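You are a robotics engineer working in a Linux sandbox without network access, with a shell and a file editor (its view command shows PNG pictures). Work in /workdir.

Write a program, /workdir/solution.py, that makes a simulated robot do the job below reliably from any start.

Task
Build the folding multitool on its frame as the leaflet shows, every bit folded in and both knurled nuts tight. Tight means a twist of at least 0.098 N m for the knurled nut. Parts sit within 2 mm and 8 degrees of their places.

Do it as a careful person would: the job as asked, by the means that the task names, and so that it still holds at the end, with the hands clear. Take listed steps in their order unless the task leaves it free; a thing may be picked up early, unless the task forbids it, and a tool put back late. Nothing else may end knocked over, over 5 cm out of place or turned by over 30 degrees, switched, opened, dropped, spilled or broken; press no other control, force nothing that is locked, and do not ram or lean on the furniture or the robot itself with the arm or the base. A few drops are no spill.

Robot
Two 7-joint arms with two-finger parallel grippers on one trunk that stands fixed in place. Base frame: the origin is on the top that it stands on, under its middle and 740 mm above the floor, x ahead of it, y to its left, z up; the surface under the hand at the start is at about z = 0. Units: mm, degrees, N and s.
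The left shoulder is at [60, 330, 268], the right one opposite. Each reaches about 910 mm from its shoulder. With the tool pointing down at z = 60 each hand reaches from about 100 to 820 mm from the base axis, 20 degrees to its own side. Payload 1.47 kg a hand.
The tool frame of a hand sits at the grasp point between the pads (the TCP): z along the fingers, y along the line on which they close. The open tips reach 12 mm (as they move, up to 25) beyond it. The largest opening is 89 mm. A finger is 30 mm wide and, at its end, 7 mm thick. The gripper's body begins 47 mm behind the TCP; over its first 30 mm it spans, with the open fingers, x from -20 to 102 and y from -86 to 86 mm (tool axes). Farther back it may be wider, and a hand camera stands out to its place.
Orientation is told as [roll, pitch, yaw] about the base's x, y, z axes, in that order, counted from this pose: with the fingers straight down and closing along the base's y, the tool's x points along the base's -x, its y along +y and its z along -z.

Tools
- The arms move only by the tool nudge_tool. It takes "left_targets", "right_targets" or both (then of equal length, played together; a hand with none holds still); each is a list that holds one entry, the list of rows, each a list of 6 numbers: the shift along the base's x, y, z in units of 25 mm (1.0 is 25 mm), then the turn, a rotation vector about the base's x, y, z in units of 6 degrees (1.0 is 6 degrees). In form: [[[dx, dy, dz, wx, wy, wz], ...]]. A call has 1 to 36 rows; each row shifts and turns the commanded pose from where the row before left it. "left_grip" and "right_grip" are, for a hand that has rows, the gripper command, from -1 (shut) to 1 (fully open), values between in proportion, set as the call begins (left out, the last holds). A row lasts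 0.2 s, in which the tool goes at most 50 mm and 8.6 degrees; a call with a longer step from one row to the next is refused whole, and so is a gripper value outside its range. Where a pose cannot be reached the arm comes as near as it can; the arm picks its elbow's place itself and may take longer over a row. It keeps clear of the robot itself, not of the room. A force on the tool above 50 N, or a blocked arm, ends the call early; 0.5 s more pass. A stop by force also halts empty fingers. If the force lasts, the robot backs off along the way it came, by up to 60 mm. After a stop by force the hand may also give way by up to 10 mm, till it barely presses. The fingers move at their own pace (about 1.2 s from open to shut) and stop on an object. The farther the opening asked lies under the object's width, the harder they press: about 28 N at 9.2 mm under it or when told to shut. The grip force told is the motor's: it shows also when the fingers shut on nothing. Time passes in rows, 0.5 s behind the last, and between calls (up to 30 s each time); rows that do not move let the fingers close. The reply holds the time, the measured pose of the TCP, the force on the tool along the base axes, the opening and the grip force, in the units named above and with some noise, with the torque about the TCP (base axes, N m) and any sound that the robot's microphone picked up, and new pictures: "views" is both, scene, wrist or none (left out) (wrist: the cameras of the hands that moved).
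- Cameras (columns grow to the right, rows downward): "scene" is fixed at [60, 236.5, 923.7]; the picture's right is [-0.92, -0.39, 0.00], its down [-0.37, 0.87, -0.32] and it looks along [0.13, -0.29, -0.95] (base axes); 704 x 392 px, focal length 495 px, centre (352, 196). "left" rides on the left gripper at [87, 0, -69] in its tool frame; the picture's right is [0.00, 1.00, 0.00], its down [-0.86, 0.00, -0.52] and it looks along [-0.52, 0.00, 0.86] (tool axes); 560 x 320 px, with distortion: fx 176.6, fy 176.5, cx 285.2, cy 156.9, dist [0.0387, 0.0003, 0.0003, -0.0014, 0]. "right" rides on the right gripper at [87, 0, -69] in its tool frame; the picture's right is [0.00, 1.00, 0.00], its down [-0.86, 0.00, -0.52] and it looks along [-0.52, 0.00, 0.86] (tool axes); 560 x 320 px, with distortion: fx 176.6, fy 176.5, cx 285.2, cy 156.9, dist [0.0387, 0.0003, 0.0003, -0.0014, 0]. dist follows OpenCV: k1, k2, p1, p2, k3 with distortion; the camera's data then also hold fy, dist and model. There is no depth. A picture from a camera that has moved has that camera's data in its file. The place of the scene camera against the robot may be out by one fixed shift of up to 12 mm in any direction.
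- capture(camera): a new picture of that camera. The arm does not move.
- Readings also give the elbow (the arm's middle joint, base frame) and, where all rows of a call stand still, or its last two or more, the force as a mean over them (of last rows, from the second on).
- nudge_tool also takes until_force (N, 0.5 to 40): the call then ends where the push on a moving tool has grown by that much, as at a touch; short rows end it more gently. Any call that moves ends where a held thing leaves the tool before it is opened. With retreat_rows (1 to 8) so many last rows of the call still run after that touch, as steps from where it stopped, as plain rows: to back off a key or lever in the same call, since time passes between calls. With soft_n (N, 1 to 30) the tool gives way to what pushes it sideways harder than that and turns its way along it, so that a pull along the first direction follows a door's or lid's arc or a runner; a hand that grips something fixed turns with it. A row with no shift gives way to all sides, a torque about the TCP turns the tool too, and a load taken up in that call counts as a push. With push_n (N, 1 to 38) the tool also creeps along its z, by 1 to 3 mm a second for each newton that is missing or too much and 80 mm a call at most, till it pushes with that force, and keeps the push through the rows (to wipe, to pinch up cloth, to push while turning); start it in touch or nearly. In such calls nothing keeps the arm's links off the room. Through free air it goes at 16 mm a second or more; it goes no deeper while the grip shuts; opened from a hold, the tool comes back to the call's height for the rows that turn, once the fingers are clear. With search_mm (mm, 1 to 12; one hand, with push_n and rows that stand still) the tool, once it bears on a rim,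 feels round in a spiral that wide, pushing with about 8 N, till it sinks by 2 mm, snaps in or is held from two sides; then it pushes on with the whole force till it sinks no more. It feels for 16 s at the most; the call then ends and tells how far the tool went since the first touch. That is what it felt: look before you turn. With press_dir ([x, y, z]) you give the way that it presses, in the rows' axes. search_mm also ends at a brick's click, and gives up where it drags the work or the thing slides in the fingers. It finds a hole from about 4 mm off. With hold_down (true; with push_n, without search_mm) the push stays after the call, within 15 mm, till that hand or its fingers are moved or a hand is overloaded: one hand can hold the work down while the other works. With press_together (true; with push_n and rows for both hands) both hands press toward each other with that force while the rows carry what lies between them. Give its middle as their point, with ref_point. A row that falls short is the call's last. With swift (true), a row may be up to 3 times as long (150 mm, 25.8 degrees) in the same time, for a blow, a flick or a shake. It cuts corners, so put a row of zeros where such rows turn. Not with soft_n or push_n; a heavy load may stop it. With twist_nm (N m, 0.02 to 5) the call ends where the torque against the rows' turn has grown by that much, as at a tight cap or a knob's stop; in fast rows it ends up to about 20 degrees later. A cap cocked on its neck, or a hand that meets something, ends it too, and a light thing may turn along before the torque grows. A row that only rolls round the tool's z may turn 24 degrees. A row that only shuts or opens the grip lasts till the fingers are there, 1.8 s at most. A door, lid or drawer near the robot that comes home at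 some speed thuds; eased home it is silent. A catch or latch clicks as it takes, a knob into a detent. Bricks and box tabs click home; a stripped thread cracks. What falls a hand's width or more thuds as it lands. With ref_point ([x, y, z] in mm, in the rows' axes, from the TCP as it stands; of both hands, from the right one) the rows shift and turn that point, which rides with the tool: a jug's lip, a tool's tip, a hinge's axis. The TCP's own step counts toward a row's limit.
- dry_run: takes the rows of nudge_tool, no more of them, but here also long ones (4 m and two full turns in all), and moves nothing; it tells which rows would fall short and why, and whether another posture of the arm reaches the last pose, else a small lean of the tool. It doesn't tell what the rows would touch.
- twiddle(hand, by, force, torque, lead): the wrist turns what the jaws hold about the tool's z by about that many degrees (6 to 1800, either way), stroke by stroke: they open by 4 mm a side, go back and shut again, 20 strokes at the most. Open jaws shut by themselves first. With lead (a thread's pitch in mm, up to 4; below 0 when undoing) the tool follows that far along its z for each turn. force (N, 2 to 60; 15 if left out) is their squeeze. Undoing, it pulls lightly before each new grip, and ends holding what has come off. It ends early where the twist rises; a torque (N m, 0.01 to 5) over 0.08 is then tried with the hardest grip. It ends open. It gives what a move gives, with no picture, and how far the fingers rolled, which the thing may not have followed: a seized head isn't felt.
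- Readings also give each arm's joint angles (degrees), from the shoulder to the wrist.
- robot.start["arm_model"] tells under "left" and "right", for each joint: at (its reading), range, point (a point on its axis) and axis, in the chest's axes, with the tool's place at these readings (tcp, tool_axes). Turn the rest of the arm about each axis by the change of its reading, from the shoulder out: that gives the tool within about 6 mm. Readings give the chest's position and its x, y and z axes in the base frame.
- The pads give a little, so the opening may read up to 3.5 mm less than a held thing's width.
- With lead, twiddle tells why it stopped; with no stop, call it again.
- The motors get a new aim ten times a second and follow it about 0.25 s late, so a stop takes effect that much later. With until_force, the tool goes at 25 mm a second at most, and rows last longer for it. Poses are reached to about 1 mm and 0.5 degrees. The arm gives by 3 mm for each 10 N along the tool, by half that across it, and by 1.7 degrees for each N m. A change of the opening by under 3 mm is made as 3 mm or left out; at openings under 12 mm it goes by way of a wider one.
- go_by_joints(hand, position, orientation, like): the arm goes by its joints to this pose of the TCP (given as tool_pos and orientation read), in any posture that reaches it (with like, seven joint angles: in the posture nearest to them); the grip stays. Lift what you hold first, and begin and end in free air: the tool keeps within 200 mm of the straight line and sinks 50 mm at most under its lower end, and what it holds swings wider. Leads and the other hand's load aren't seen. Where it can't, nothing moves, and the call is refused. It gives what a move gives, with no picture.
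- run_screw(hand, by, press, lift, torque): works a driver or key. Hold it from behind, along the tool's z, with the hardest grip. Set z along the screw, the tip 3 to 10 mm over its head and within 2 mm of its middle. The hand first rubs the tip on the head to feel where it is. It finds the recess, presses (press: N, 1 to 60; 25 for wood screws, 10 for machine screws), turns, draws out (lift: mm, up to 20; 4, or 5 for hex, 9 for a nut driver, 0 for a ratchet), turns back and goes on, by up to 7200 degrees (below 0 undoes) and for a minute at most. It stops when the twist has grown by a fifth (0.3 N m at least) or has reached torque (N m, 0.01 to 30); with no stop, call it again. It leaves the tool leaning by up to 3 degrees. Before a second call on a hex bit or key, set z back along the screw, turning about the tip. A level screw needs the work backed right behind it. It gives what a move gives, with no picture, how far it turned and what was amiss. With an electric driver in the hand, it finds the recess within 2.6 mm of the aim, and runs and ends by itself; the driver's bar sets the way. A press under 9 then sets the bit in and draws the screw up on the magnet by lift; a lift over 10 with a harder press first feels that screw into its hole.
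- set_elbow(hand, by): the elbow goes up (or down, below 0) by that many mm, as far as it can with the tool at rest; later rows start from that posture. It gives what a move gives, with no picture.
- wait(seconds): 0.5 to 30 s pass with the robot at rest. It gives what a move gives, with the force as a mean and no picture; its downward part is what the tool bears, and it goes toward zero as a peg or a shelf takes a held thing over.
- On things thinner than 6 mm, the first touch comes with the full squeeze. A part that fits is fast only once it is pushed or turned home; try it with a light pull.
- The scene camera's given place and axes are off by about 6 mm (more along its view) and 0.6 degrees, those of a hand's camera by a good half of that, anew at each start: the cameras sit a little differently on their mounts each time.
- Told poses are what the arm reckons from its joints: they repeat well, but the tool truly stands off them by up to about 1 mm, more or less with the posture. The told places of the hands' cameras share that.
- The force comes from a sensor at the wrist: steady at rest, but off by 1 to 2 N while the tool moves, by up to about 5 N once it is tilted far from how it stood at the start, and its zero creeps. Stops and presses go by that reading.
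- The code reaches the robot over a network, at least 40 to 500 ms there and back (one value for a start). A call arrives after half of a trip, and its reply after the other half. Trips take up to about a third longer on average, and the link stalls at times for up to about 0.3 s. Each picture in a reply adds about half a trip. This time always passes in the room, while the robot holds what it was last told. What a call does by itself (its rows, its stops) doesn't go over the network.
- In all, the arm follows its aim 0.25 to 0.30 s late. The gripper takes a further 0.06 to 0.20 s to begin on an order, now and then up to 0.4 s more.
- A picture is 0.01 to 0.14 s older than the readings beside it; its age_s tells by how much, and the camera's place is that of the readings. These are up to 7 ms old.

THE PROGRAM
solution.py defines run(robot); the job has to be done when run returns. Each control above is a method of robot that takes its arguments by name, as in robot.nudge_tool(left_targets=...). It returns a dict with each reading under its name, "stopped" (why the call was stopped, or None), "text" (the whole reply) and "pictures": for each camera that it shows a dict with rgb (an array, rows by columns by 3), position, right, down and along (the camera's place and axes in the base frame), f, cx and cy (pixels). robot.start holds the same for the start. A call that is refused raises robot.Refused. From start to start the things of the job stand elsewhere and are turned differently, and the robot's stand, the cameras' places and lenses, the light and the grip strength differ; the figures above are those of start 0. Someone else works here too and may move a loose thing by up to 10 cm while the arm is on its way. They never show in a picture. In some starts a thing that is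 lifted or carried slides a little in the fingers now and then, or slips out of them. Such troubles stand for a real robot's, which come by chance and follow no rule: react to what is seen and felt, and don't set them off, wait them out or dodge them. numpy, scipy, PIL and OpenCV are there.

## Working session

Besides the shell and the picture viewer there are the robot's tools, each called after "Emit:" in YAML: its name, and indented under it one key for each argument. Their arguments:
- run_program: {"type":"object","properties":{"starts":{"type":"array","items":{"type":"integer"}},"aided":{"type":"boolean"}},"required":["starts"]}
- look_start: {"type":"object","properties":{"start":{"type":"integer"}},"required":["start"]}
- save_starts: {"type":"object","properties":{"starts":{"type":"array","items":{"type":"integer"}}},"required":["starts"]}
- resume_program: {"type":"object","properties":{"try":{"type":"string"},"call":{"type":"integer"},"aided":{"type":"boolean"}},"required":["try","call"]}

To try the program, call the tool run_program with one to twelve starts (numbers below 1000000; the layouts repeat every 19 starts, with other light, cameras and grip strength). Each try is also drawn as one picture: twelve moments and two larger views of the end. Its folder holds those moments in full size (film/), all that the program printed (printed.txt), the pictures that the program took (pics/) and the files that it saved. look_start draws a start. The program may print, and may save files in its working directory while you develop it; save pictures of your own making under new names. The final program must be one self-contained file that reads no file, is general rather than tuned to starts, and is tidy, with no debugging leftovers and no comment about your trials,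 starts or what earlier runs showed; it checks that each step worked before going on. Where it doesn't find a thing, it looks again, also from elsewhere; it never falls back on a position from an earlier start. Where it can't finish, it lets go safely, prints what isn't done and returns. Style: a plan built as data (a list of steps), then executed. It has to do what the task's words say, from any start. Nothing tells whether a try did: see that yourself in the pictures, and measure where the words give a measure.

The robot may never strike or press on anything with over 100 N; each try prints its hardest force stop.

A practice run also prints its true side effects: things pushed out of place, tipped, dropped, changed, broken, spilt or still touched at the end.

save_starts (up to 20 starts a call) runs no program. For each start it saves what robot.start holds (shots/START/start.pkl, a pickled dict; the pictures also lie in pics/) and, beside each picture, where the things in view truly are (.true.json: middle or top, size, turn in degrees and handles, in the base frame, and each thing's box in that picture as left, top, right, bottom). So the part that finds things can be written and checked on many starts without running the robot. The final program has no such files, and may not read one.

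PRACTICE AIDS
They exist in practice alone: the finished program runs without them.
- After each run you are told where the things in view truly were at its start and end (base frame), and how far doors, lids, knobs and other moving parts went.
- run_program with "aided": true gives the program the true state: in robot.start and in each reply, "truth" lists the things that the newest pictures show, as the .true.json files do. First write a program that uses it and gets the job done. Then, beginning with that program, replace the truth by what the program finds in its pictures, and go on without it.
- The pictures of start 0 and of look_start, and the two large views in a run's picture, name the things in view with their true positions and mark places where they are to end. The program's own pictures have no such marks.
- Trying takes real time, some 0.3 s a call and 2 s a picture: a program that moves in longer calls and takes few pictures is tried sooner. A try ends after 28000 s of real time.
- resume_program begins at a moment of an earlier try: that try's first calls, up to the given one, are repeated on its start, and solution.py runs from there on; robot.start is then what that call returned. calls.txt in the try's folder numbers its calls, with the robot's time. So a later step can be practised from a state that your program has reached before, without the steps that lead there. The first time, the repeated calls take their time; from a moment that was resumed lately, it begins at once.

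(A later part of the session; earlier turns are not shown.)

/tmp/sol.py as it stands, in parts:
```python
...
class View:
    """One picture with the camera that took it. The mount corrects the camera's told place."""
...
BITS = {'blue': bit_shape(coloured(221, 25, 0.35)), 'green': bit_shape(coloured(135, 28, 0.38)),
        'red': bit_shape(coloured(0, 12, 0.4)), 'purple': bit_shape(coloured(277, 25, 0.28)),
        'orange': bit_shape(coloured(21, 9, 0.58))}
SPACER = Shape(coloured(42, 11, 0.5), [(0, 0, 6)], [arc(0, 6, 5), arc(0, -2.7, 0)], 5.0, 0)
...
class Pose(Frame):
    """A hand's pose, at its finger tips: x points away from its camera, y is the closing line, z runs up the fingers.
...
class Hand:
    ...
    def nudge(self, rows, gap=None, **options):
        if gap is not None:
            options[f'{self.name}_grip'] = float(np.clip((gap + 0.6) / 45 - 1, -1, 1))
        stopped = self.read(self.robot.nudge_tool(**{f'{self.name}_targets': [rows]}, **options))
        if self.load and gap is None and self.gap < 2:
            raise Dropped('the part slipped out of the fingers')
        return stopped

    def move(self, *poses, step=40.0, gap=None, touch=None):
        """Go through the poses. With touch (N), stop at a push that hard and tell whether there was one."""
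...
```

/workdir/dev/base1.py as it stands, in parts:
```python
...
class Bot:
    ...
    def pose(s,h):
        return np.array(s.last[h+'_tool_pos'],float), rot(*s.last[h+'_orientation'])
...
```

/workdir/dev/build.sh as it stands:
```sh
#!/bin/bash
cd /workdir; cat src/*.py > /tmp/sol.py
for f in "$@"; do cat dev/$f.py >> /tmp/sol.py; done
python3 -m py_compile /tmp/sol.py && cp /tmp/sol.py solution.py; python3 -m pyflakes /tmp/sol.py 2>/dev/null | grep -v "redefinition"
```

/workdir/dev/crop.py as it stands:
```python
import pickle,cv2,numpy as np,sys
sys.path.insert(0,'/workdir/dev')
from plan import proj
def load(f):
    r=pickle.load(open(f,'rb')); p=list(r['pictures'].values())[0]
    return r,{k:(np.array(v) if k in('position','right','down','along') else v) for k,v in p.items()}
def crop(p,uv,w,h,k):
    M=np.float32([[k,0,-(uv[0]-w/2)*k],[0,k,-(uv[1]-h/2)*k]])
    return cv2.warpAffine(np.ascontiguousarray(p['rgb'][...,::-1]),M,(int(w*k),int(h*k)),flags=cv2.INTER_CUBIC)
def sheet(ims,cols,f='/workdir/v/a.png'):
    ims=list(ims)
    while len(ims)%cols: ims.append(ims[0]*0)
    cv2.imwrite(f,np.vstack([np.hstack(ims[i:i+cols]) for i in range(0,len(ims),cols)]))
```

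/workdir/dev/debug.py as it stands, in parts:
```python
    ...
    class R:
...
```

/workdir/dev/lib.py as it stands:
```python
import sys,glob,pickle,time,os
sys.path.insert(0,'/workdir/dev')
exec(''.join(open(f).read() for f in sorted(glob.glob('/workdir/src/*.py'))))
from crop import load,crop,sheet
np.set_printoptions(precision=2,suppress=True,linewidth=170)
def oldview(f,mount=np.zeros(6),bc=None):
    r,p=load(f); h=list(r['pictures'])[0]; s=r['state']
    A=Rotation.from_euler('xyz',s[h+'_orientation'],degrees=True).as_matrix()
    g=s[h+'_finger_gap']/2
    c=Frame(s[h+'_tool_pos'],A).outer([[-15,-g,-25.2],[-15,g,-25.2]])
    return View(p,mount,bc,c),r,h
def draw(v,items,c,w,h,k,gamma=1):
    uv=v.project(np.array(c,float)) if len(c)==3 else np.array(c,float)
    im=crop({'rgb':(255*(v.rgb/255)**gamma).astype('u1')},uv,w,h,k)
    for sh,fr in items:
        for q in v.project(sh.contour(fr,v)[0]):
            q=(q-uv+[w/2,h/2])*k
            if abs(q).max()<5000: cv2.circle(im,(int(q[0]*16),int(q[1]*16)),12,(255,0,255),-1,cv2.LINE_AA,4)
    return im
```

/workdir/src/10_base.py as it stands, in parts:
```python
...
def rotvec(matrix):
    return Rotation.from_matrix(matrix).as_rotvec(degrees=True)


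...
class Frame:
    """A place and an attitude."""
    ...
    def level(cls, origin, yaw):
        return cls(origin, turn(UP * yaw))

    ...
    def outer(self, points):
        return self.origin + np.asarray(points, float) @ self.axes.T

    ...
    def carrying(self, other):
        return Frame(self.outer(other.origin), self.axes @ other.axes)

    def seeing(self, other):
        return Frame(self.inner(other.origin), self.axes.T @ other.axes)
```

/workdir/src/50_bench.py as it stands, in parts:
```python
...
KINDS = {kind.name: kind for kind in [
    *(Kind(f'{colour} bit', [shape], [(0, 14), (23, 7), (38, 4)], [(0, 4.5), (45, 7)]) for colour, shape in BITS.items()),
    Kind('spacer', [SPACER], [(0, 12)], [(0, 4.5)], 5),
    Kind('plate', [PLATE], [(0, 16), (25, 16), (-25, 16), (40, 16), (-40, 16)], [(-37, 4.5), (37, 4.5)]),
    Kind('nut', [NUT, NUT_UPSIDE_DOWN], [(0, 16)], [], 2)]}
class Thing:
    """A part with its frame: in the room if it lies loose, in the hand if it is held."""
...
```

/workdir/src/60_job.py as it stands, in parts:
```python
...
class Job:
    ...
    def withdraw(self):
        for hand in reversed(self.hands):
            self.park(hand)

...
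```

```bash
cd /workdir; cat >> dev/lib.py <<'E'
def V(d,n):
    if not os.path.isdir(d): d=glob.glob(f'/workdir/runs/{d}')[0]
    r=pickle.load(open(f'{d}/v{n:03d}.pkl','rb')); pose=Pose(*r['pose']); g=r['gap']/2
    v=View(r['picture'],r['mount'],r['colour'],pose.outer([[-15,-g,0],[-15,g,0]])); v.pose=pose; v.r=r; v.n=n
    v.holder=r['holder'] and Frame.level(*r['holder'])
    v.load=r['load'] and Thing(KINDS[r['load'][0]],Frame(*r['load'][1:]))
    return v
def full(v): return np.ascontiguousarray(v.rgb[...,::-1].astype('u1'))
E
cat > dev/t_a.py <<'E'
from lib import *
d='016_start2'; ims=[]
for n in (26,29,36,39,44):
    v=V(d,n); e=v.pose.carrying(v.load.frame)
    ims.append(draw(v,[(v.load.shape,e)],e.origin+[0,0,0] ,44,70,6,0.6))
for n in (32,33,27,28,38):
    v=V(d,n); c={32:(401,46,14),33:(401,46,14),38:(298.82,190.87,24.55)}.get(n,(293.7,-64.84,25.93))
    ims.append(draw(v,[(SPACER if n!=38 else BITS['green'],Frame.level(c,-90))],c,44,70,6,0.8))
sheet(ims,5)
E
python3 dev/t_a.py; grep -B3 -A14 "SEAT spacer.* 29$" runs/016_start2/log.txt | cut -c1-170
```

```text
    r t137 [309.1 -78.9  76.5] -90.0 [-0.3 -0.4] F [-0.1, 0.0, -0.2] M [0.0, -0.01, 0.01] g 12.0 
  view 29
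POST -1 [310.74   8.16  65.  ] off [ 0.18 -0.58] merit 0.92 29
SEAT spacer [-0.36  0.    5.63] diff [0.83 0.11 0.  ] yaw 0.0 merit 0.60 29
    r t139 [310.2   8.5  67.5] -90.1 [ 0.5 -0. ] F [0.1, -0.1, -0.1] M [0.02, 0.01, 0.0] g 12.0 
    r t141 [311.6   8.   63.9] -90.1 [-0.  -0.2] F [-0.1, -0.2, 0.3] M [0.03, 0.02, 0.01] g 12.0 stopped in row 7 (right hand): the force on the tool changed by as much a
    r t142 [311.4   8.   69.3] -90.1 [-0.1  0.3] F [0.2, 0.1, -0.4] M [-0.02, 0.02, 0.0] g 12.0 
    r t144 [310.1 -78.2  75.4] -90.1 [-0.  -0.2] F [0.1, 0.2, -0.2] M [-0.03, 0.01, 0.0] g 12.0 
  view 30
POST -1 [311.16   8.55  65.  ] off [ 0.6  -0.19] merit 0.92 30
SEAT spacer [-0.36  0.    5.63] diff [0.95 0.35 0.  ] yaw -0.0 merit 0.61 30
    r t147 [311.    8.2  68.4] -90.1 [-0.  -0.2] F [0.2, -0.1, -0.3] M [0.02, 0.02, 0.01] g 12.0 
    r t149 [311.5   8.1  63.9] -90.1 [-0.1  0.3] F [-0.1, -0.3, 0.4] M [0.01, 0.03, 0.01] g 12.0 stopped in row 8 (right hand): the force on the tool changed by as much a
    r t150 [311.6   8.   69.1] -90.1 [-0.1  0.2] F [0.1, 0.0, -0.6] M [0.0, 0.01, 0.01] g 12.0 
    r t152 [310.2 -78.3  76.1] -90.0 [-0.1  0.1] F [0.0, 0.1, -0.4] M [-0.01, 0.0, 0.0] g 12.0 
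  view 31
POST -1 [310.91   8.39  65.  ] off [ 0.35 -0.35] merit 0.86 31
SEAT spacer [-0.36  0.    5.63] diff [0.99 0.01 0.  ] yaw -0.0 merit 0.61 31
```

View /workdir/v/a.png

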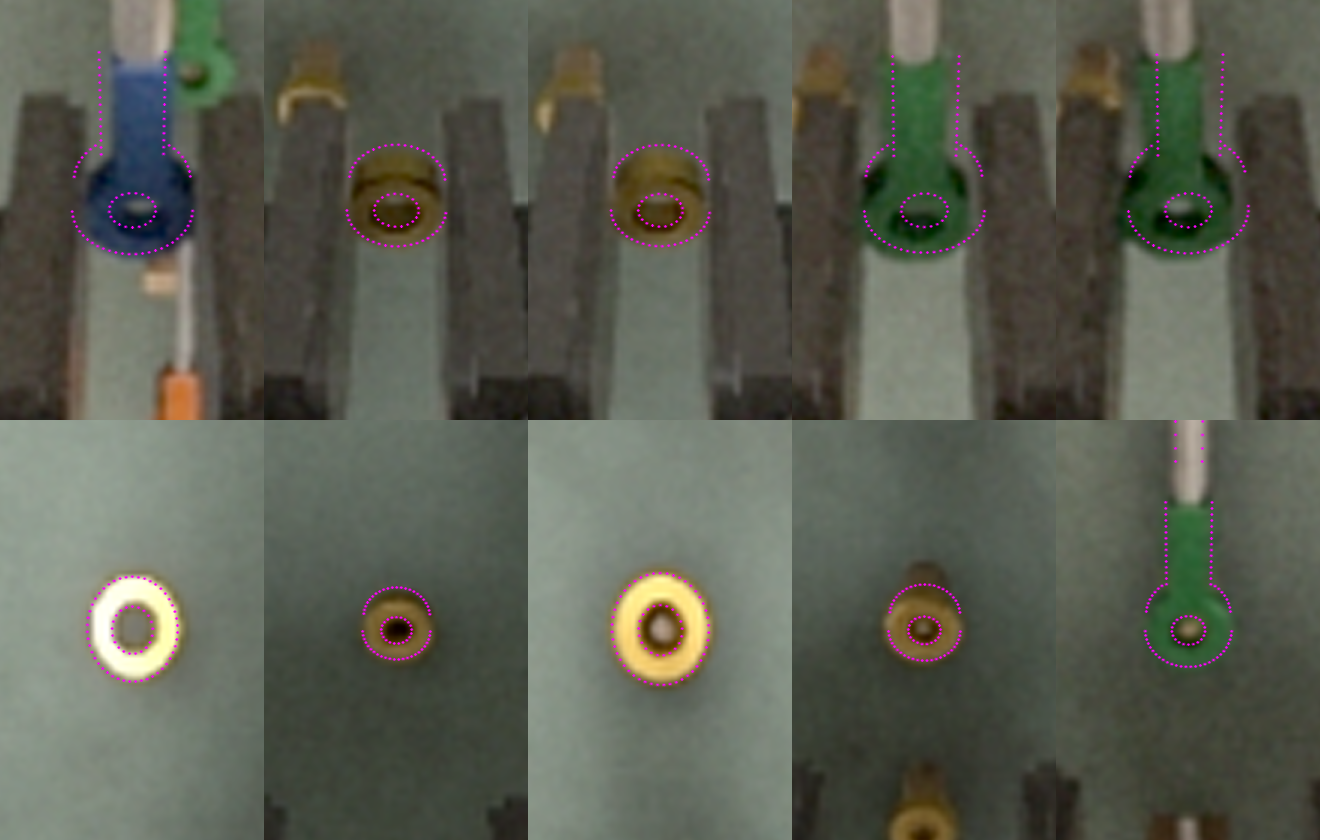

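```bash
cd /workdir; cat > dev/t_a.py <<'E'
from lib import *
d='016_start2'
for n in list(range(24,48)):
    v=V(d,n); f=v.pose.seeing(v.told)
    print(n,v.r['hand'][0],round(v.pose.spin),f.origin,rotvec(f.axes@V(d,24).pose.seeing(V(d,24).told).axes.T), v.r['picture'].get('age_s'), v.r['gap'])
E
python3 dev/t_a.py; grep -B12 -A1 "view 39$" runs/016_start2/log.txt | cut -c1-170
```

```text
24 l 90 [-86.69   1.58  94.25] [0. 0. 0.] 0.111 26.0
25 l 90 [-86.52   0.99  94.25] [0.12 0.   0.08] 0.104 25.5
26 l 90 [-86.32   1.11  93.95] [ 0.07 -0.04 -0.  ] 0.122 13.7
27 r -90 [-87.12   0.65  95.45] [-0.01 -0.15  0.03] 0.134 23.2
28 r -90 [-87.4    0.28  95.  ] [ 0.02 -0.2   0.08] 0.116 23.2
29 r -90 [-87.43   0.19  95.16] [ 0.07 -0.19  0.04] 0.13 12.0
30 r -90 [-87.5    0.49  95.7 ] [ 0.05 -0.14  0.04] 0.131 12.0
31 r -90 [-87.28   0.28  95.35] [ 0.06 -0.14  0.05] 0.123 12.0
32 r -90 [-87.3    0.13  95.2 ] [-0.02 -0.2  -0.02] 0.108 23.5
33 r -90 [-86.88   0.16  95.25] [ 0.05 -0.13  0.07] 0.11 23.5
34 r -90 [-87.52   0.52  95.45] [-0.03 -0.21  0.05] 0.124 23.5
35 r -90 [-87.1   0.4  95.3] [ 0.03 -0.16  0.09] 0.103 23.5
36 r -90 [-87.4    0.03  95.3 ] [ 0.08 -0.2   0.07] 0.115 12.0
37 l 90 [-86.3   1.   94.2] [0.11 0.06 0.05] 0.12 25.2
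38 l 90 [-86.42   1.15  93.65] [ 0.09 -0.01  0.02] 0.123 25.2
39 l 270 [-87.24  -0.95  94.  ] [ 0.06 -0.18 -0.  ] 0.113 13.7
40 l 90 [-86.8    1.18  94.  ] [ 0.06 -0.05 -0.01] 0.116 25.2
41 l 90 [-86.28   1.13  94.05] [0.06 0.02 0.09] 0.129 25.2
42 l 90 [-86.3    1.53  93.8 ] [ 0.07  0.01 -0.  ] 0.131 25.2
43 l 90 [-86.23   0.98  94.04] [0.06 0.01 0.04] 0.111 25.2
44 l 270 [-87.08  -0.95  93.95] [-0.03 -0.18 -0.02] 0.125 13.7
45 l 91 [-86.53   1.23  94.  ] [0.07 0.01 0.04] 0.104 25.2
46 l 90 [-86.66   1.1   94.1 ] [ 0.1  -0.03  0.07] 0.12 25.2
47 l 270 [-86.64  -1.27  94.  ] [ 0.05 -0.15  0.03] 0.131 13.7
    l t208 [298.9 258.3  75.6] 90.0 [0. 0.] F [0.1, 0.0, 0.0] M [0.0, 0.04, -0.03] g 25.2 
  view 37
    l t210 [299.5 191.4  76. ] 90.1 [-0.1 -0. ] F [0.0, 0.1, -0.2] M [-0.01, 0.01, -0.01] g 25.2 
  view 38
MEAS green bit 0 True 1.71 [298.82 190.87  24.55] y-90.3 t1.2 [37, 38] TRUE [300.0, 163.0, 24.0] y-90.0 t0
GRASP left [298.79 190.77  19.05] 90 gap 25 clear 34.4 cost 0.4 True
    l t212 [298.8 191.4  33.3] 89.6 [ 0.2 -0.1] F [0.2, 0.1, -0.1] M [0.0, 0.05, -0.01] g 25.2 
    l t214 [298.9 191.2  18.9] 89.6 [ 0.2 -0.1] F [-0.1, 0.0, -0.1] M [0.01, -0.01, -0.01] g 25.2 
    l t216 [299.  191.1  19. ] 89.6 [0.  0.3] F [1.0, -0.2, -0.2] M [0.01, 0.0, -0.01] g 13.7 
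    l t217 [298.6 190.6  27.2] 89.6 [0.  0.4] F [0.2, -0.2, -0.3] M [0.03, 0.04, -0.02] g 13.7 
    l t218 [298.7 190.9  75.5] 89.6 [0.  0.2] F [0.3, -0.2, -0.1] M [0.03, 0.06, -0.02] g 13.7 
    l t224 [309.9 -78.7  76. ] 269.9 [ 0.2 -0. ] F [0.3, 0.0, -0.3] M [0.0, 0.07, -0.01] g 13.7 
  view 39
POST -1 [309.29   8.24  65.  ] off [0.33 0.3 ] merit 0.73 39
```

```bash
cd /workdir; cat > dev/t_a.py <<'E'
from lib import *
cal=pickle.load(open('dev/cal2.pkl','rb'))
A=[];B=[]
for (d,h),(m,bc,o,yaw) in cal.items():
    rows=[];rhs=[];rot=[];F=None
    for f in sorted(glob.glob(d+'/*.pkl')):
        r,p=load(f)
        if list(r['pictures'])[0]!=h: continue
        s=r['state']; R=Rotation.from_euler('xyz',s[h+'_orientation'],degrees=True).as_matrix()
        for t in r['truth']:
            if 'frame' in t['name']: F=np.array(t['centre'][:2])
        Rc=np.array([p[k] for k in('right','down','along')]).T
        rot.append(R.T@Rc)
        rows.append(np.hstack([np.eye(3),R[:,:2]])); rhs.append(p['position']-s[h+'_tool_pos']-R@[-87,0,69])
    M=np.vstack(rows); y=np.concatenate(rhs); x=np.linalg.lstsq(M,y,rcond=None)[0]
    res=(y-M@x).reshape(-1,3)
    rv=np.array([rotvec(q@rot[0].T) for q in rot])
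    print(d[-2:],h[0],'base',x[:3],'hand',x[3:],'res',res.std(0),'rot',rv.std(0),'cam-truth',o[:2]-F)
    A.append(x[:2]);B.append(o[:2]-F)
A=np.array(A).ravel();B=np.array(B).ravel(); print(np.polyfit(A,B,1),np.corrcoef(A,B)[0,1],A.std(),B.std(),(B-A).std())
print(p.keys(), p['position'], s[h+'_tool_pos'])
E
python3 dev/t_a.py
```

```text
19 l base [ 0.95  1.01 -0.29] hand [ 0.34 -0.01] res [0.18 0.23 0.16] rot [0.05 0.07 0.04] cam-truth [0.82 0.62]
19 r base [ 0.34 -0.79  0.8 ] hand [-0.51 -0.05] res [0.22 0.32 0.14] rot [0.06 0.05 0.04] cam-truth [ 0.22 -0.82]
22 l base [ 0.77 -0.49 -0.13] hand [0.36 0.13] res [0.19 0.19 0.14] rot [0.09 0.06 0.06] cam-truth [ 0.29 -0.39]
22 r base [-0.46 -0.21  0.95] hand [0.34 0.12] res [0.17 0.25 0.23] rot [0.08 0.09 0.05] cam-truth [-0.84  0.13]
23 l base [ 0.28  1.17 -0.3 ] hand [0.4  0.12] res [0.17 0.24 0.2 ] rot [0.07 0.1  0.05] cam-truth [0.22 0.22]
23 r base [ 0.51 -0.45  1.18] hand [0.25 0.05] res [0.22 0.21 0.17] rot [0.06 0.11 0.05] cam-truth [ 0.43 -0.89]
25 l base [ 0.76 -0.55 -0.1 ] hand [ 0.4 -0. ] res [0.13 0.22 0.21] rot [0.07 0.04 0.04] cam-truth [ 0.82 -0.49]
25 r base [-0.37 -0.17  0.24] hand [-1.06 -0.01] res [0.23 0.14 0.17] rot [0.06 0.04 0.04] cam-truth [-0.35 -0.14]
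26 l base [-1.02 -0.43 -0.29] hand [0.38 0.04] res [0.16 0.18 0.14] rot [0.03 0.04 0.04] cam-truth [-1.46 -1.18]
26 r base [0.02 0.7  0.63] hand [-0.81  0.04] res [0.19 0.13 0.17] rot [0.03 0.05 0.04] cam-truth [0.17 1.06]
28 l base [-0.08 -0.77 -0.1 ] hand [ 0.26 -0.02] res [0.19 0.09 0.2 ] rot [0.04 0.05 0.03] cam-truth [-0.35 -0.88]
28 r base [-0.37  0.33  0.98] hand [ 0.24 -0.11] res [0.2  0.15 0.19] rot [0.06 0.03 0.03] cam-truth [-0.74  0.29]
29 l base [-1.19 -0.11 -0.27] hand [0.32 0.06] res [0.16 0.15 0.12] rot [0.03 0.05 0.03] cam-truth [-1.06 -0.08]
29 r base [0.32 0.7  1.2 ] hand [0.41 0.03] res [0.22 0.2  0.13] rot [0.04 0.03 0.04] cam-truth [-0.09  0.57]
30 l base [-0.74 -0.71 -0.28] hand [0.36 0.06] res [0.21 0.45 0.18] rot [0.06 0.06 0.05] cam-truth [-0.97 -0.67]
30 r base [-0.09  0.63 -0.98] hand [ 1.56 -0.01] res [0.24 0.23 0.23] rot [0.05 0.08 0.06] cam-truth [-0.16  0.48]
31 l base [-0.18  1.03 -0.27] hand [ 0.36 -0.01] res [0.18 0.21 0.22] rot [0.06 0.08 0.03] cam-truth [-0.57  1.19]
31 r base [ 0.65 -0.21  1.16] hand [0.34 0.1 ] res [0.22 0.27 0.16] rot [0.07 0.05 0.05] cam-truth [-0.43 -0.45]
34 l base [-0.94 -0.66 -0.28] hand [ 0.3  -0.04] res [0.13 0.13 0.14] rot [0.07 0.08 0.03] cam-truth [-0.72 -0.21]
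34 r base [0.   0.77 1.3 ] hand [ 0.37 -0.14] res [0.24 0.16 0.16] rot [0.09 0.08 0.05] cam-truth [-0.16  1.12]
35 l base [ 0.14  1.05 -0.19] hand [0.46 0.04] res [0.18 0.32 0.17] rot [0.08 0.09 0.04] cam-truth [0.2  1.09]
35 r base [ 0.58 -0.47  1.09] hand [0.36 0.04] res [0.21 0.27 0.19] rot [0.07 0.07 0.04] cam-truth [ 0.94 -0.78]
36 l base [-0.64  0.73 -0.16] hand [ 0.39 -0.15] res [0.28 0.24 0.22] rot [0.05 0.05 0.05] cam-truth [-0.42  0.24]
36 r base [0.6  0.17 1.08] hand [ 0.34 -0.  ] res [0.23 0.33 0.19] rot [0.06 0.06 0.06] cam-truth [1.13 0.26]
[ 0.94 -0.1 ] 0.8746571383460322 0.6313853090762426 0.6807575822379065 0.33194494015861875
dict_keys(['position', 'right', 'down', 'along', 'f', 'cx', 'cy', 'fy', 'dist', 'model', 'age_s', 'rgb']) [289.7  29.3 264.7] [289.5, -56.8, 194.8]
```

```bash
cd /workdir; grep -m6 -A3 "== thread red" runs/016_start3/log.txt | cut -c1-330 | head -5; grep NOREACH runs/016_start3/log.txt | cut -c1-330 | sed -n '4,8p'; echo; grep -vE "  view" runs/016_start7/log.txt | sed -n '/== thread blue/,$p' | cut -c1-200 | head -64
```

```text
== thread red bit 1 2
  NOREACH right 3 [194. 291.  14.] -270 right hand would fall short: row 5 (row 5: the arm would meet the robot's body; short by 20.0 mm and 0.0 degrees; no clear posture reaches the last pose from here; it does with the tool turned by [0.0, 15.0, 0.0] degrees about the base axes)
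  NOREACH right 5 [194. 291.  14.] -270 right hand would fall short: row 9 (row 9: the arm would meet the other arm; short by 20.0 mm and 0.0 degrees; no clear posture reaches the last pose from here; it does with the tool turned by [0.0, 15.0, 0.0] degrees about the base axes)
  NOREACH right 5 [194. 291.  14.] -270 right hand would fall short: row 8 (row 8: the arm would meet the robot's body; short by 10.0 mm and 0.0 degrees; no clear posture reaches the last pose from here; it does with the tool turned by [0.0, 15.0, 0.0] degrees about the base axes)
--
  NOREACH right 5 [194. 291.  14.] -270 right hand would fall short: row 15 (row 15: the arm would meet the robot's body; short by 10.0 mm and 0.0 degrees; no clear posture reaches the last pose from here; it does with the tool turned by [0.0, 15.0, 0.0] degrees about the base axes)
  NOREACH right 3 [194. 291.  14.] -90 right hand would fall short: row 3 (row 3: the arm would meet the other arm; short by 10.0 mm and 0.0 degrees; no clear posture reaches the last pose from here; it does with the tool turned by [0.0, 15.0, 0.0] degrees about the base axes)
  NOREACH right 5 [194. 291.  14.] -90 right hand would fall short: row 6 (row 6: the arm would meet the other arm; short by 14.0 mm and 0.0 degrees; no clear posture reaches the last pose from here; it does with the tool turned by [0.0, 15.0, 0.0] degrees about the base axes)
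  NOREACH right 5 [194. 291.  14.] -90 right hand would fall short: row 5 (row 5: the arm would meet the other arm; short by 10.0 mm and 0.0 degrees; no clear posture reaches the last pose from here; it does with the tool turned by [0.0, 15.0, 0.0] degrees about the base axes)
  NOREACH right 5 [194. 291.  14.] -90 right hand would fall short: row 12 (row 12: the arm would meet the other arm; short by 10.0 mm and 0.0 degrees; no clear posture reaches the last pose from here; it does with the tool turned by [0.0, 15.0, 0.0] degrees about the base axes)

== thread blue bit 1 0
GRASP left [306.68 193.79  14.5 ] 90 gap 25 clear 27.5 cost 3.4 True
    l t124 [306.9 260.2  75.8] 90.0 [-0.1  0.1] F [-0.1, 0.3, 0.2] M [-0.04, -0.01, 0.0] g 25.5 
    l t127 [306.8 193.5  76.6] 90.1 [0.1 0. ] F [0.1, -0.2, -0.1] M [0.02, 0.02, 0.01] g 25.5 
MEAS blue bit 0 True 1.73 [305.64 191.82  23.54] y-91.6 t48.1 [25, 26] TRUE [305.0, 164.0, 24.0] y-90.0 t0
GRASP left [305.68 195.54  19.7 ] 88 gap 25 clear 28.9 cost 0.4 False
    l t131 [305.7 196.1  36.3] 88.6 [ 0.1 -0. ] F [0.4, 0.1, -0.1] M [-0.02, 0.05, -0.01] g 25.5 
    l t133 [306.2 195.4  19.6] 88.6 [ 0.1 -0. ] F [0.1, -0.1, 0.0] M [0.02, 0.02, -0.01] g 25.5 
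    l t135 [305.9 195.4  19.8] 88.1 [0.1 0.1] F [-2.2, -0.2, 0.2] M [0.0, 0.07, -0.01] g 13.6 
    l t136 [306.6 194.9  28. ] 88.1 [ 0.1 -0.1] F [0.0, -0.1, -0.3] M [0.02, -0.01, 0.0] g 13.6 
    l t138 [305.9 195.   76.6] 88.1 [ 0.1 -0.1] F [0.3, 0.1, -0.4] M [-0.02, 0.05, 0.0] g 13.6 
    l t142 [351.3 -36.3  57.3] 90.4 [-0.1 -0.1] F [0.1, -0.2, -0.4] M [0.04, 0.02, 0.0] g 13.6 
    l t147 [351.7 -36.6   9.2] 90.5 [-0.1 -0.1] F [0.6, -0.2, 3.0] M [-0.03, 0.05, -0.01] g 13.6 
LETGO blue bit foot 9.6 F [0.6, -0.2, 3.0]
    l t149 [351.8 -36.5   9.1] 90.5 [-0.1 -0. ] F [-0.1, 0.2, 0.2] M [0.01, 0.0, -0.01] g 22.4 
    l t150 [351.8 -37.   14.8] 90.5 [-0.1 -0. ] F [0.2, 0.1, -0.6] M [-0.02, 0.04, 0.0] g 22.4 
    l t152 [351.4 -36.7  77.2] 90.5 [-0.1 -0.1] F [0.3, 0.0, -0.4] M [0.01, 0.05, 0.0] g 22.4 
GRASP left [351.77 -40.26   9.5 ] 91 gap 25 clear 34.8 cost 5.3 True
    l t154 [350.6  27.   74.9] 90.9 [-0.1 -0. ] F [0.2, -0.7, -0.3] M [0.09, 0.02, 0.0] g 25.3 
    l t157 [352.3 -41.2  75.7] 90.9 [0. 0.] F [0.4, 0.2, -0.3] M [-0.04, 0.06, 0.0] g 25.3 
MEAS blue bit 0 True 1.84 [351.98 -40.35  13.61] y-89.3 t5.9 [27, 28] TRUE [352.0, -68.0, 12.0] y-89.0 t0
GRASP left [351.97 -40.86   9.5 ] 91 gap 25 clear 35.1 cost 2.3 False
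    l t161 [351.3 -40.1  25.1] 90.9 [-0.1 -0. ] F [0.5, -0.3, 0.0] M [0.04, 0.06, 0.0] g 25.3 
    l t163 [352.5 -41.2   9.1] 90.9 [0. 0.] F [-0.3, 0.3, 2.8] M [0.09, 0.07, -0.02] g 25.5 
    l t165 [352.7 -41.4   9.2] 90.9 [0. 0.] F [-0.2, 0.3, 3.0] M [-0.01, 0.05, 0.0] g 13.6 
    l t167 [352.5 -41.2  15.9] 90.9 [0. 0.] F [0.2, -0.1, -0.3] M [0.01, 0.04, -0.01] g 13.6 
    l t168 [351.9 -41.1  76.6] 90.9 [0. 0.] F [0.3, 0.0, -0.1] M [0.0, 0.05, 0.0] g 13.6 
    l t171 [351.4 -32.9  19.8] 90.1 [0. 0.] F [0.5, 0.0, -0.3] M [0.01, 0.07, 0.01] g 13.6 
    l t173 [351.4 -34.    9.2] 90.1 [0. 0.] F [0.3, 0.2, 0.5] M [-0.01, 0.05, 0.01] g 13.6 stopped in row 6 (left hand): the force on the tool changed by as much as was asked; the c
LETGO blue bit foot 8.6 F [0.3, 0.2, 0.5]
    l t174 [351.4 -34.1   9.2] 90.1 [0. 0.] F [0.2, 0.2, 0.2] M [-0.03, 0.03, 0.01] g 22.0 
    l t176 [351.1 -33.7  14.7] 90.1 [0. 0.] F [0.1, -0.3, 0.0] M [0.05, 0.0, -0.01] g 22.0 
    l t177 [351.3 -33.7  76.6] 90.1 [0. 0.] F [0.6, 0.3, -0.2] M [-0.04, 0.09, 0.0] g 22.0 
GRASP left [351.4  -32.93   9.5 ] 90 gap 25 clear 34.9 cost 5.2 True
    l t180 [350.9  34.4  76. ] 90.0 [0. 0.] F [0.1, -0.2, -0.3] M [0.04, 0.01, 0.0] g 25.3 
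    l t183 [351.2 -33.4  75.9] 89.6 [0.1 0.1] F [0.5, 0.1, -0.2] M [-0.02, 0.07, -0.01] g 25.3 
MEAS blue bit 0 True 1.87 [352.11 -32.69  13.46] y-91.2 t5.1 [29, 30] TRUE [351.0, -61.0, 12.0] y-91.0 t0
GRASP left [352.1  -33.13   9.5 ] 89 gap 25 clear 35.9 cost 2.3 False
    l t186 [352.3 -32.8  23.4] 88.8 [0.1 0.1] F [0.6, -0.1, -0.5] M [0.01, 0.09, 0.01] g 25.3 
    l t189 [353.2 -32.7   9.1] 88.8 [0. 0.] F [0.3, 0.4, 2.3] M [-0.02, 0.03, 0.0] g 25.3 
    l t190 [352.7 -32.8   9.1] 88.8 [0. 0.] F [0.0, 0.6, 3.1] M [-0.02, 0.05, -0.01] g 13.6 
    l t192 [352.8 -33.3  16. ] 88.9 [0. 0.] F [0.2, 0.3, -0.1] M [-0.05, 0.03, 0.0] g 13.6 
    l t194 [352.2 -33.1  76.2] 88.8 [-0.1 -0.2] F [0.2, 0.2, -0.6] M [-0.02, 0.03, -0.01] g 13.6 
    l t196 [351.1 -32.3  19.8] 90.1 [0.1 0. ] F [0.4, 0.3, -0.1] M [-0.05, 0.07, 0.0] g 13.6 
    l t198 [350.6 -31.5   9.4] 90.1 [0.1 0.1] F [0.2, -0.2, -0.3] M [0.04, 0.02, 0.0] g 13.6 stopped in row 6 (left hand): the force on the tool passed its limit at 50 N (the readings
LETGO blue bit foot 8.8 F [0.2, -0.2, -0.3]
    l t200 [350.8 -31.7   9.7] 90.1 [0.1 0.1] F [0.2, -0.1, -0.5] M [0.02, 0.03, 0.0] g 22.0 
    l t201 [350.6 -31.9  15. ] 90.1 [0.1 0.1] F [0.1, 0.1, -0.8] M [-0.01, 0.01, 0.0] g 22.0 
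    l t203 [351.2 -31.6  76.7] 90.1 [0.1 0. ] F [0.3, -0.1, 0.0] M [-0.01, 0.04, 0.0] g 22.0 
GRASP left [350.56 -31.37   9.5 ] 90 gap 25 clear 34.0 cost 5.2 True
    l t205 [349.7  35.8  75.7] 90.1 [0.1 0. ] F [0.3, 0.1, -0.1] M [-0.01, 0.05, 0.0] g 25.3 
    l t208 [350.5 -32.4  75.8] 90.0 [ 0.1 -0. ] F [0.2, 0.0, 0.1] M [0.01, 0.01, 0.0] g 25.3 
MEAS blue bit 0 True 1.86 [351.62 -31.38  12.95] y-91.2 t5.7 [31, 32] TRUE [350.0, -60.0, 12.0] y-91.0 t0
GRASP left [351.61 -31.88   9.5 ] 89 gap 25 clear 35.3 cost 2.3 False
    l t212 [351.8 -31.5  23.1] 88.6 [-0.1 -0.1] F [0.5, 0.1, 0.2] M [-0.03, 0.07, 0.0] g 25.3 
    l t214 [352.2 -32.4   9. ] 89.1 [0. 0.] F [0.1, 0.5, 2.5] M [0.02, 0.11, 0.0] g 25.3 
    l t216 [352.2 -32.5   9. ] 89.1 [0. 0.] F [-0.2, 0.1, 3.4] M [0.05, 0.08, 0.0] g 13.6 
    l t217 [351.9 -32.1  16.2] 89.1 [0. 0.] F [0.4, -0.1, -0.1] M [0.02, 0.05, 0.0] g 13.6 
    l t219 [351.8 -32.3  76.2] 89.1 [0. 0.] F [0.8, -0.1, -0.1] M [0.03, 0.11, -0.01] g 13.6 
    l t221 [350.8 -33.2  20.6] 90.1 [0. 0.] F [0.4, 0.0, -0.4] M [0.01, 0.06, 0.01] g 13.6 
    l t224 [351.6 -33.5   9.5] 90.1 [0. 0.] F [0.3, 0.3, 0.4] M [-0.04, 0.01, 0.0] g 13.6 stopped in row 6 (left hand): the force on the tool changed by as much as was asked; the c
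LETGO blue bit foot 8.5 F [0.3, 0.3, 0.4]
    l t225 [351.3 -33.3   9. ] 90.1 [0. 0.] F [0.5, 0.7, -0.1] M [-0.1, 0.03, 0.01] g 22.0 stopped in row 1 (left hand): the force on the tool passed its limit at 50 N (the readings
    l t226 [351.1 -32.8  15.4] 90.1 [0. 0.] F [0.5, 0.1, -0.3] M [-0.02, 0.08, 0.0] g 13.6 
```

```bash
cd /workdir; sed -n '60,64p' runs/016_start3/calls.txt | cut -c1-300; cat > dev/exp5.py <<'E'


def run(robot):
    job = Job(robot); job.withdraw(); h = job.hands[0]; job.active = h
    h.move(Pose((300, -60, 120), -90))
    rng = np.random.default_rng(1); out = []
    def go(tag, d, n, still=0, **o):
        rows = [[*map(float, np.array(d) / 25 / n), 0, 0, 0]] * n + [[0.0] * 6] * still
        h.nudge(rows, **o); out.append((tag, np.array(d, float), h.pose.origin.copy(), h.pose.lean.copy()))
    go('s', (0, 0, 0), 1)
    for i in range(8): go('s', (0, 0, 0), 1)
    for i in range(16): go('big', np.array([30, 20, 10]) * (-1) ** i, 2, 1)
    for i in range(16): go('z', np.array([0, 0, 8]) * (-1) ** i, 6, 0)
    for i in range(16): go('zf', np.array([0, 0, 8]) * (-1) ** i, 8, 0, until_force=5)
    for i in range(16): go('small', np.array([1.0, 0, 0]) * (-1) ** i, 1, 1)
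    for i in range(12): go('tiny', np.array([0.3, 0, 0]), 1, 1)
    pickle.dump(out, open('out.pkl', 'wb'))
E
dev/build.sh debug exp5
```

```text
60 63.2 s capture
61 63.3 s dry_run
62 64.5 s nudge_tool
63 64.6 s capture
64 64.8 s dry_run
```

Emit:
run_program:
  starts: [2]
  aided: true

```text
start 2: the program ran to its end; ended at 139 s after 92 calls; force stops 0; side effects: none; picture: runs/017_start2/film.png
truly, at the start (base frame, mm): blue hex bit middle [355.0, 263.0, 24.0], turned -90.0 degrees; green star bit middle [300.0, 163.0, 24.0], turned -90.0 degrees; red hex bit middle [245.0, 263.0, 24.0], turned -90.0 degrees; purple cross bit middle [410.0, 163.0, 24.0], turned -90.0 degrees; brass spacer middle [293.0, -65.0, 24.0], turned -90.0 degrees; orange hex bit middle [300.0, 263.0, 24.0], turned -90.0 degrees; brass spacer middle [293.0, -110.0, 24.0], turned -90.0 degrees; black side plate middle [405.0, -115.0, 23.0], turned -90.0 degrees; knurled nut middle [461.0, 45.0, 14.0], turned -85.0 degrees; knurled nut middle [205.0, -31.0, 14.0], turned 86.0 degrees; multitool leaflet middle [597.0, 56.0, 133.0], turned -90.0 degrees; multitool frame middle [310.0, 45.0, 45.0], turned -90.0 degrees; multitool job board middle [335.0, 45.0, 14.0], turned -90.0 degrees
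truly, at the end (base frame, mm): blue hex bit middle [355.0, 263.0, 24.0], turned -90.0 degrees; brass spacer middle [245.0, -65.0, 24.0], turned -90.0 degrees; green star bit middle [300.0, 163.0, 24.0], turned -90.0 degrees; brass spacer middle [245.0, -110.0, 24.0], turned -90.0 degrees; red hex bit middle [245.0, 263.0, 24.0], turned -90.0 degrees; brass spacer middle [245.0, -155.0, 24.0], turned -90.0 degrees; purple cross bit middle [410.0, 163.0, 24.0], turned -90.0 degrees; brass spacer middle [293.0, -65.0, 24.0], turned -90.0 degrees; orange hex bit middle [300.0, 263.0, 24.0], turned -90.0 degrees; brass spacer middle [293.0, -110.0, 24.0], turned -90.0 degrees; black side plate middle [405.0, -115.0, 23.0], turned -90.0 degrees; knurled nut middle [461.0, 45.0, 14.0], turned -85.0 degrees; knurled nut middle [205.0, -31.0, 14.0], turned 86.0 degrees; multitool frame middle [310.0, 45.0, 45.0], turned -90.0 degrees; multitool job board middle [335.0, 45.0, 14.0], turned -90.0 degrees; multitool leaflet middle [597.0, 56.0, 133.0], turned -90.0 degrees
```

```bash
cd /workdir; python3 - <<'E'
import pickle,numpy as np,glob
np.set_printoptions(precision=2,suppress=True,linewidth=200)
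o=pickle.load(open(sorted(glob.glob('runs/*/out.pkl'))[-1],'rb'))
c=o[0][2]+np.cumsum([x[1] for x in o],0); e=np.array([x[2] for x in o])-c
for tag in ('s','big','z','zf','small','tiny'):
    i=[k for k,x in enumerate(o) if x[0]==tag]
    print(tag); print(e[i].T.round(1))
E
```

```text
s
[[0. 0. 0. 0. 0. 0. 0. 0. 0.]
 [0. 0. 0. 0. 0. 0. 0. 0. 0.]
 [0. 0. 0. 0. 0. 0. 0. 0. 0.]]
big
[[ 0.4 -0.3  0.1 -0.1  0.   0.1  0.2 -0.4 -0.4 -0.7  0.2 -0.1  0.4 -0.3  0.3  0. ]
 [ 0.5 -0.   0.4 -0.   0.1  0.3  0.2  0.4  0.  -0.4  0.3 -0.2  0.   0.5  0.1  0.3]
 [ 0.   0.2  0.4  0.6  0.4  0.2  0.   0.2  0.  -0.1  0.4 -0.2  0.1  0.2  0.1  0.2]]
z
[[-0.1  0.3 -0.1 -0.2 -0.7  0.1 -0.3  0.1 -0.3 -0.1 -0.3 -0.1 -0.2 -0.1 -0.4 -0.3]
 [ 0.3  0.6  0.3  0.3 -0.   0.3  0.   0.5  0.1  0.5  0.2 -0.2 -0.   0.3 -0.2  0.3]
 [-0.3  0.1  0.5  0.5 -0.2  0.   0.1  0.  -0.2 -0.4  0.1  0.5 -0.   0.  -0.2 -0.3]]
zf
[[ 0.3  0.1  0.1  0.1 -0.4  0.  -0.3  0.  -0.4 -0.3  0.1 -0.7  0.  -0.9 -0.3  0.2]
 [ 0.2  0.2 -0.2  0.1 -0.   0.4 -0.   0.4  0.3  0.6  0.3  0.2  0.1  0.3  0.4 -0.4]
 [ 0.5  0.4  0.1  0.2 -0.1 -0.3  0.1  0.2  0.6 -0.3  0.1  0.2  0.4  0.1  0.7 -0.4]]
small
[[ 0.3  0.2  0.5  0.1  0.6  0.4  0.5  0.4  0.5  0.3  0.5  0.5 -0.4  0.6 -0.4  0.6]
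 [-0.1 -0.4  0.  -0.3  0.1 -0.2  0.1 -0.3  0.1 -0.4  0.1 -0.1 -0.1 -0.1 -0.1 -0.1]
 [ 0.  -0.3  0.  -0.2 -0.3 -0.2  0.7  0.6  0.6  0.5  0.5  0.6  0.6  0.6  0.6  0.6]]
tiny
[[ 0.3  0.  -0.3  0.2 -0.2 -0.5 -0.8  0.  -0.3 -0.6  0.4  0. ]
 [-0.1 -0.1 -0.1  0.   0.   0.   0.   0.5  0.4  0.5 -0.3 -0.3]
 [ 0.6  0.6  0.6  0.6  0.6  0.6  0.6  0.3  0.3  0.2  0.3  0.3]]
```

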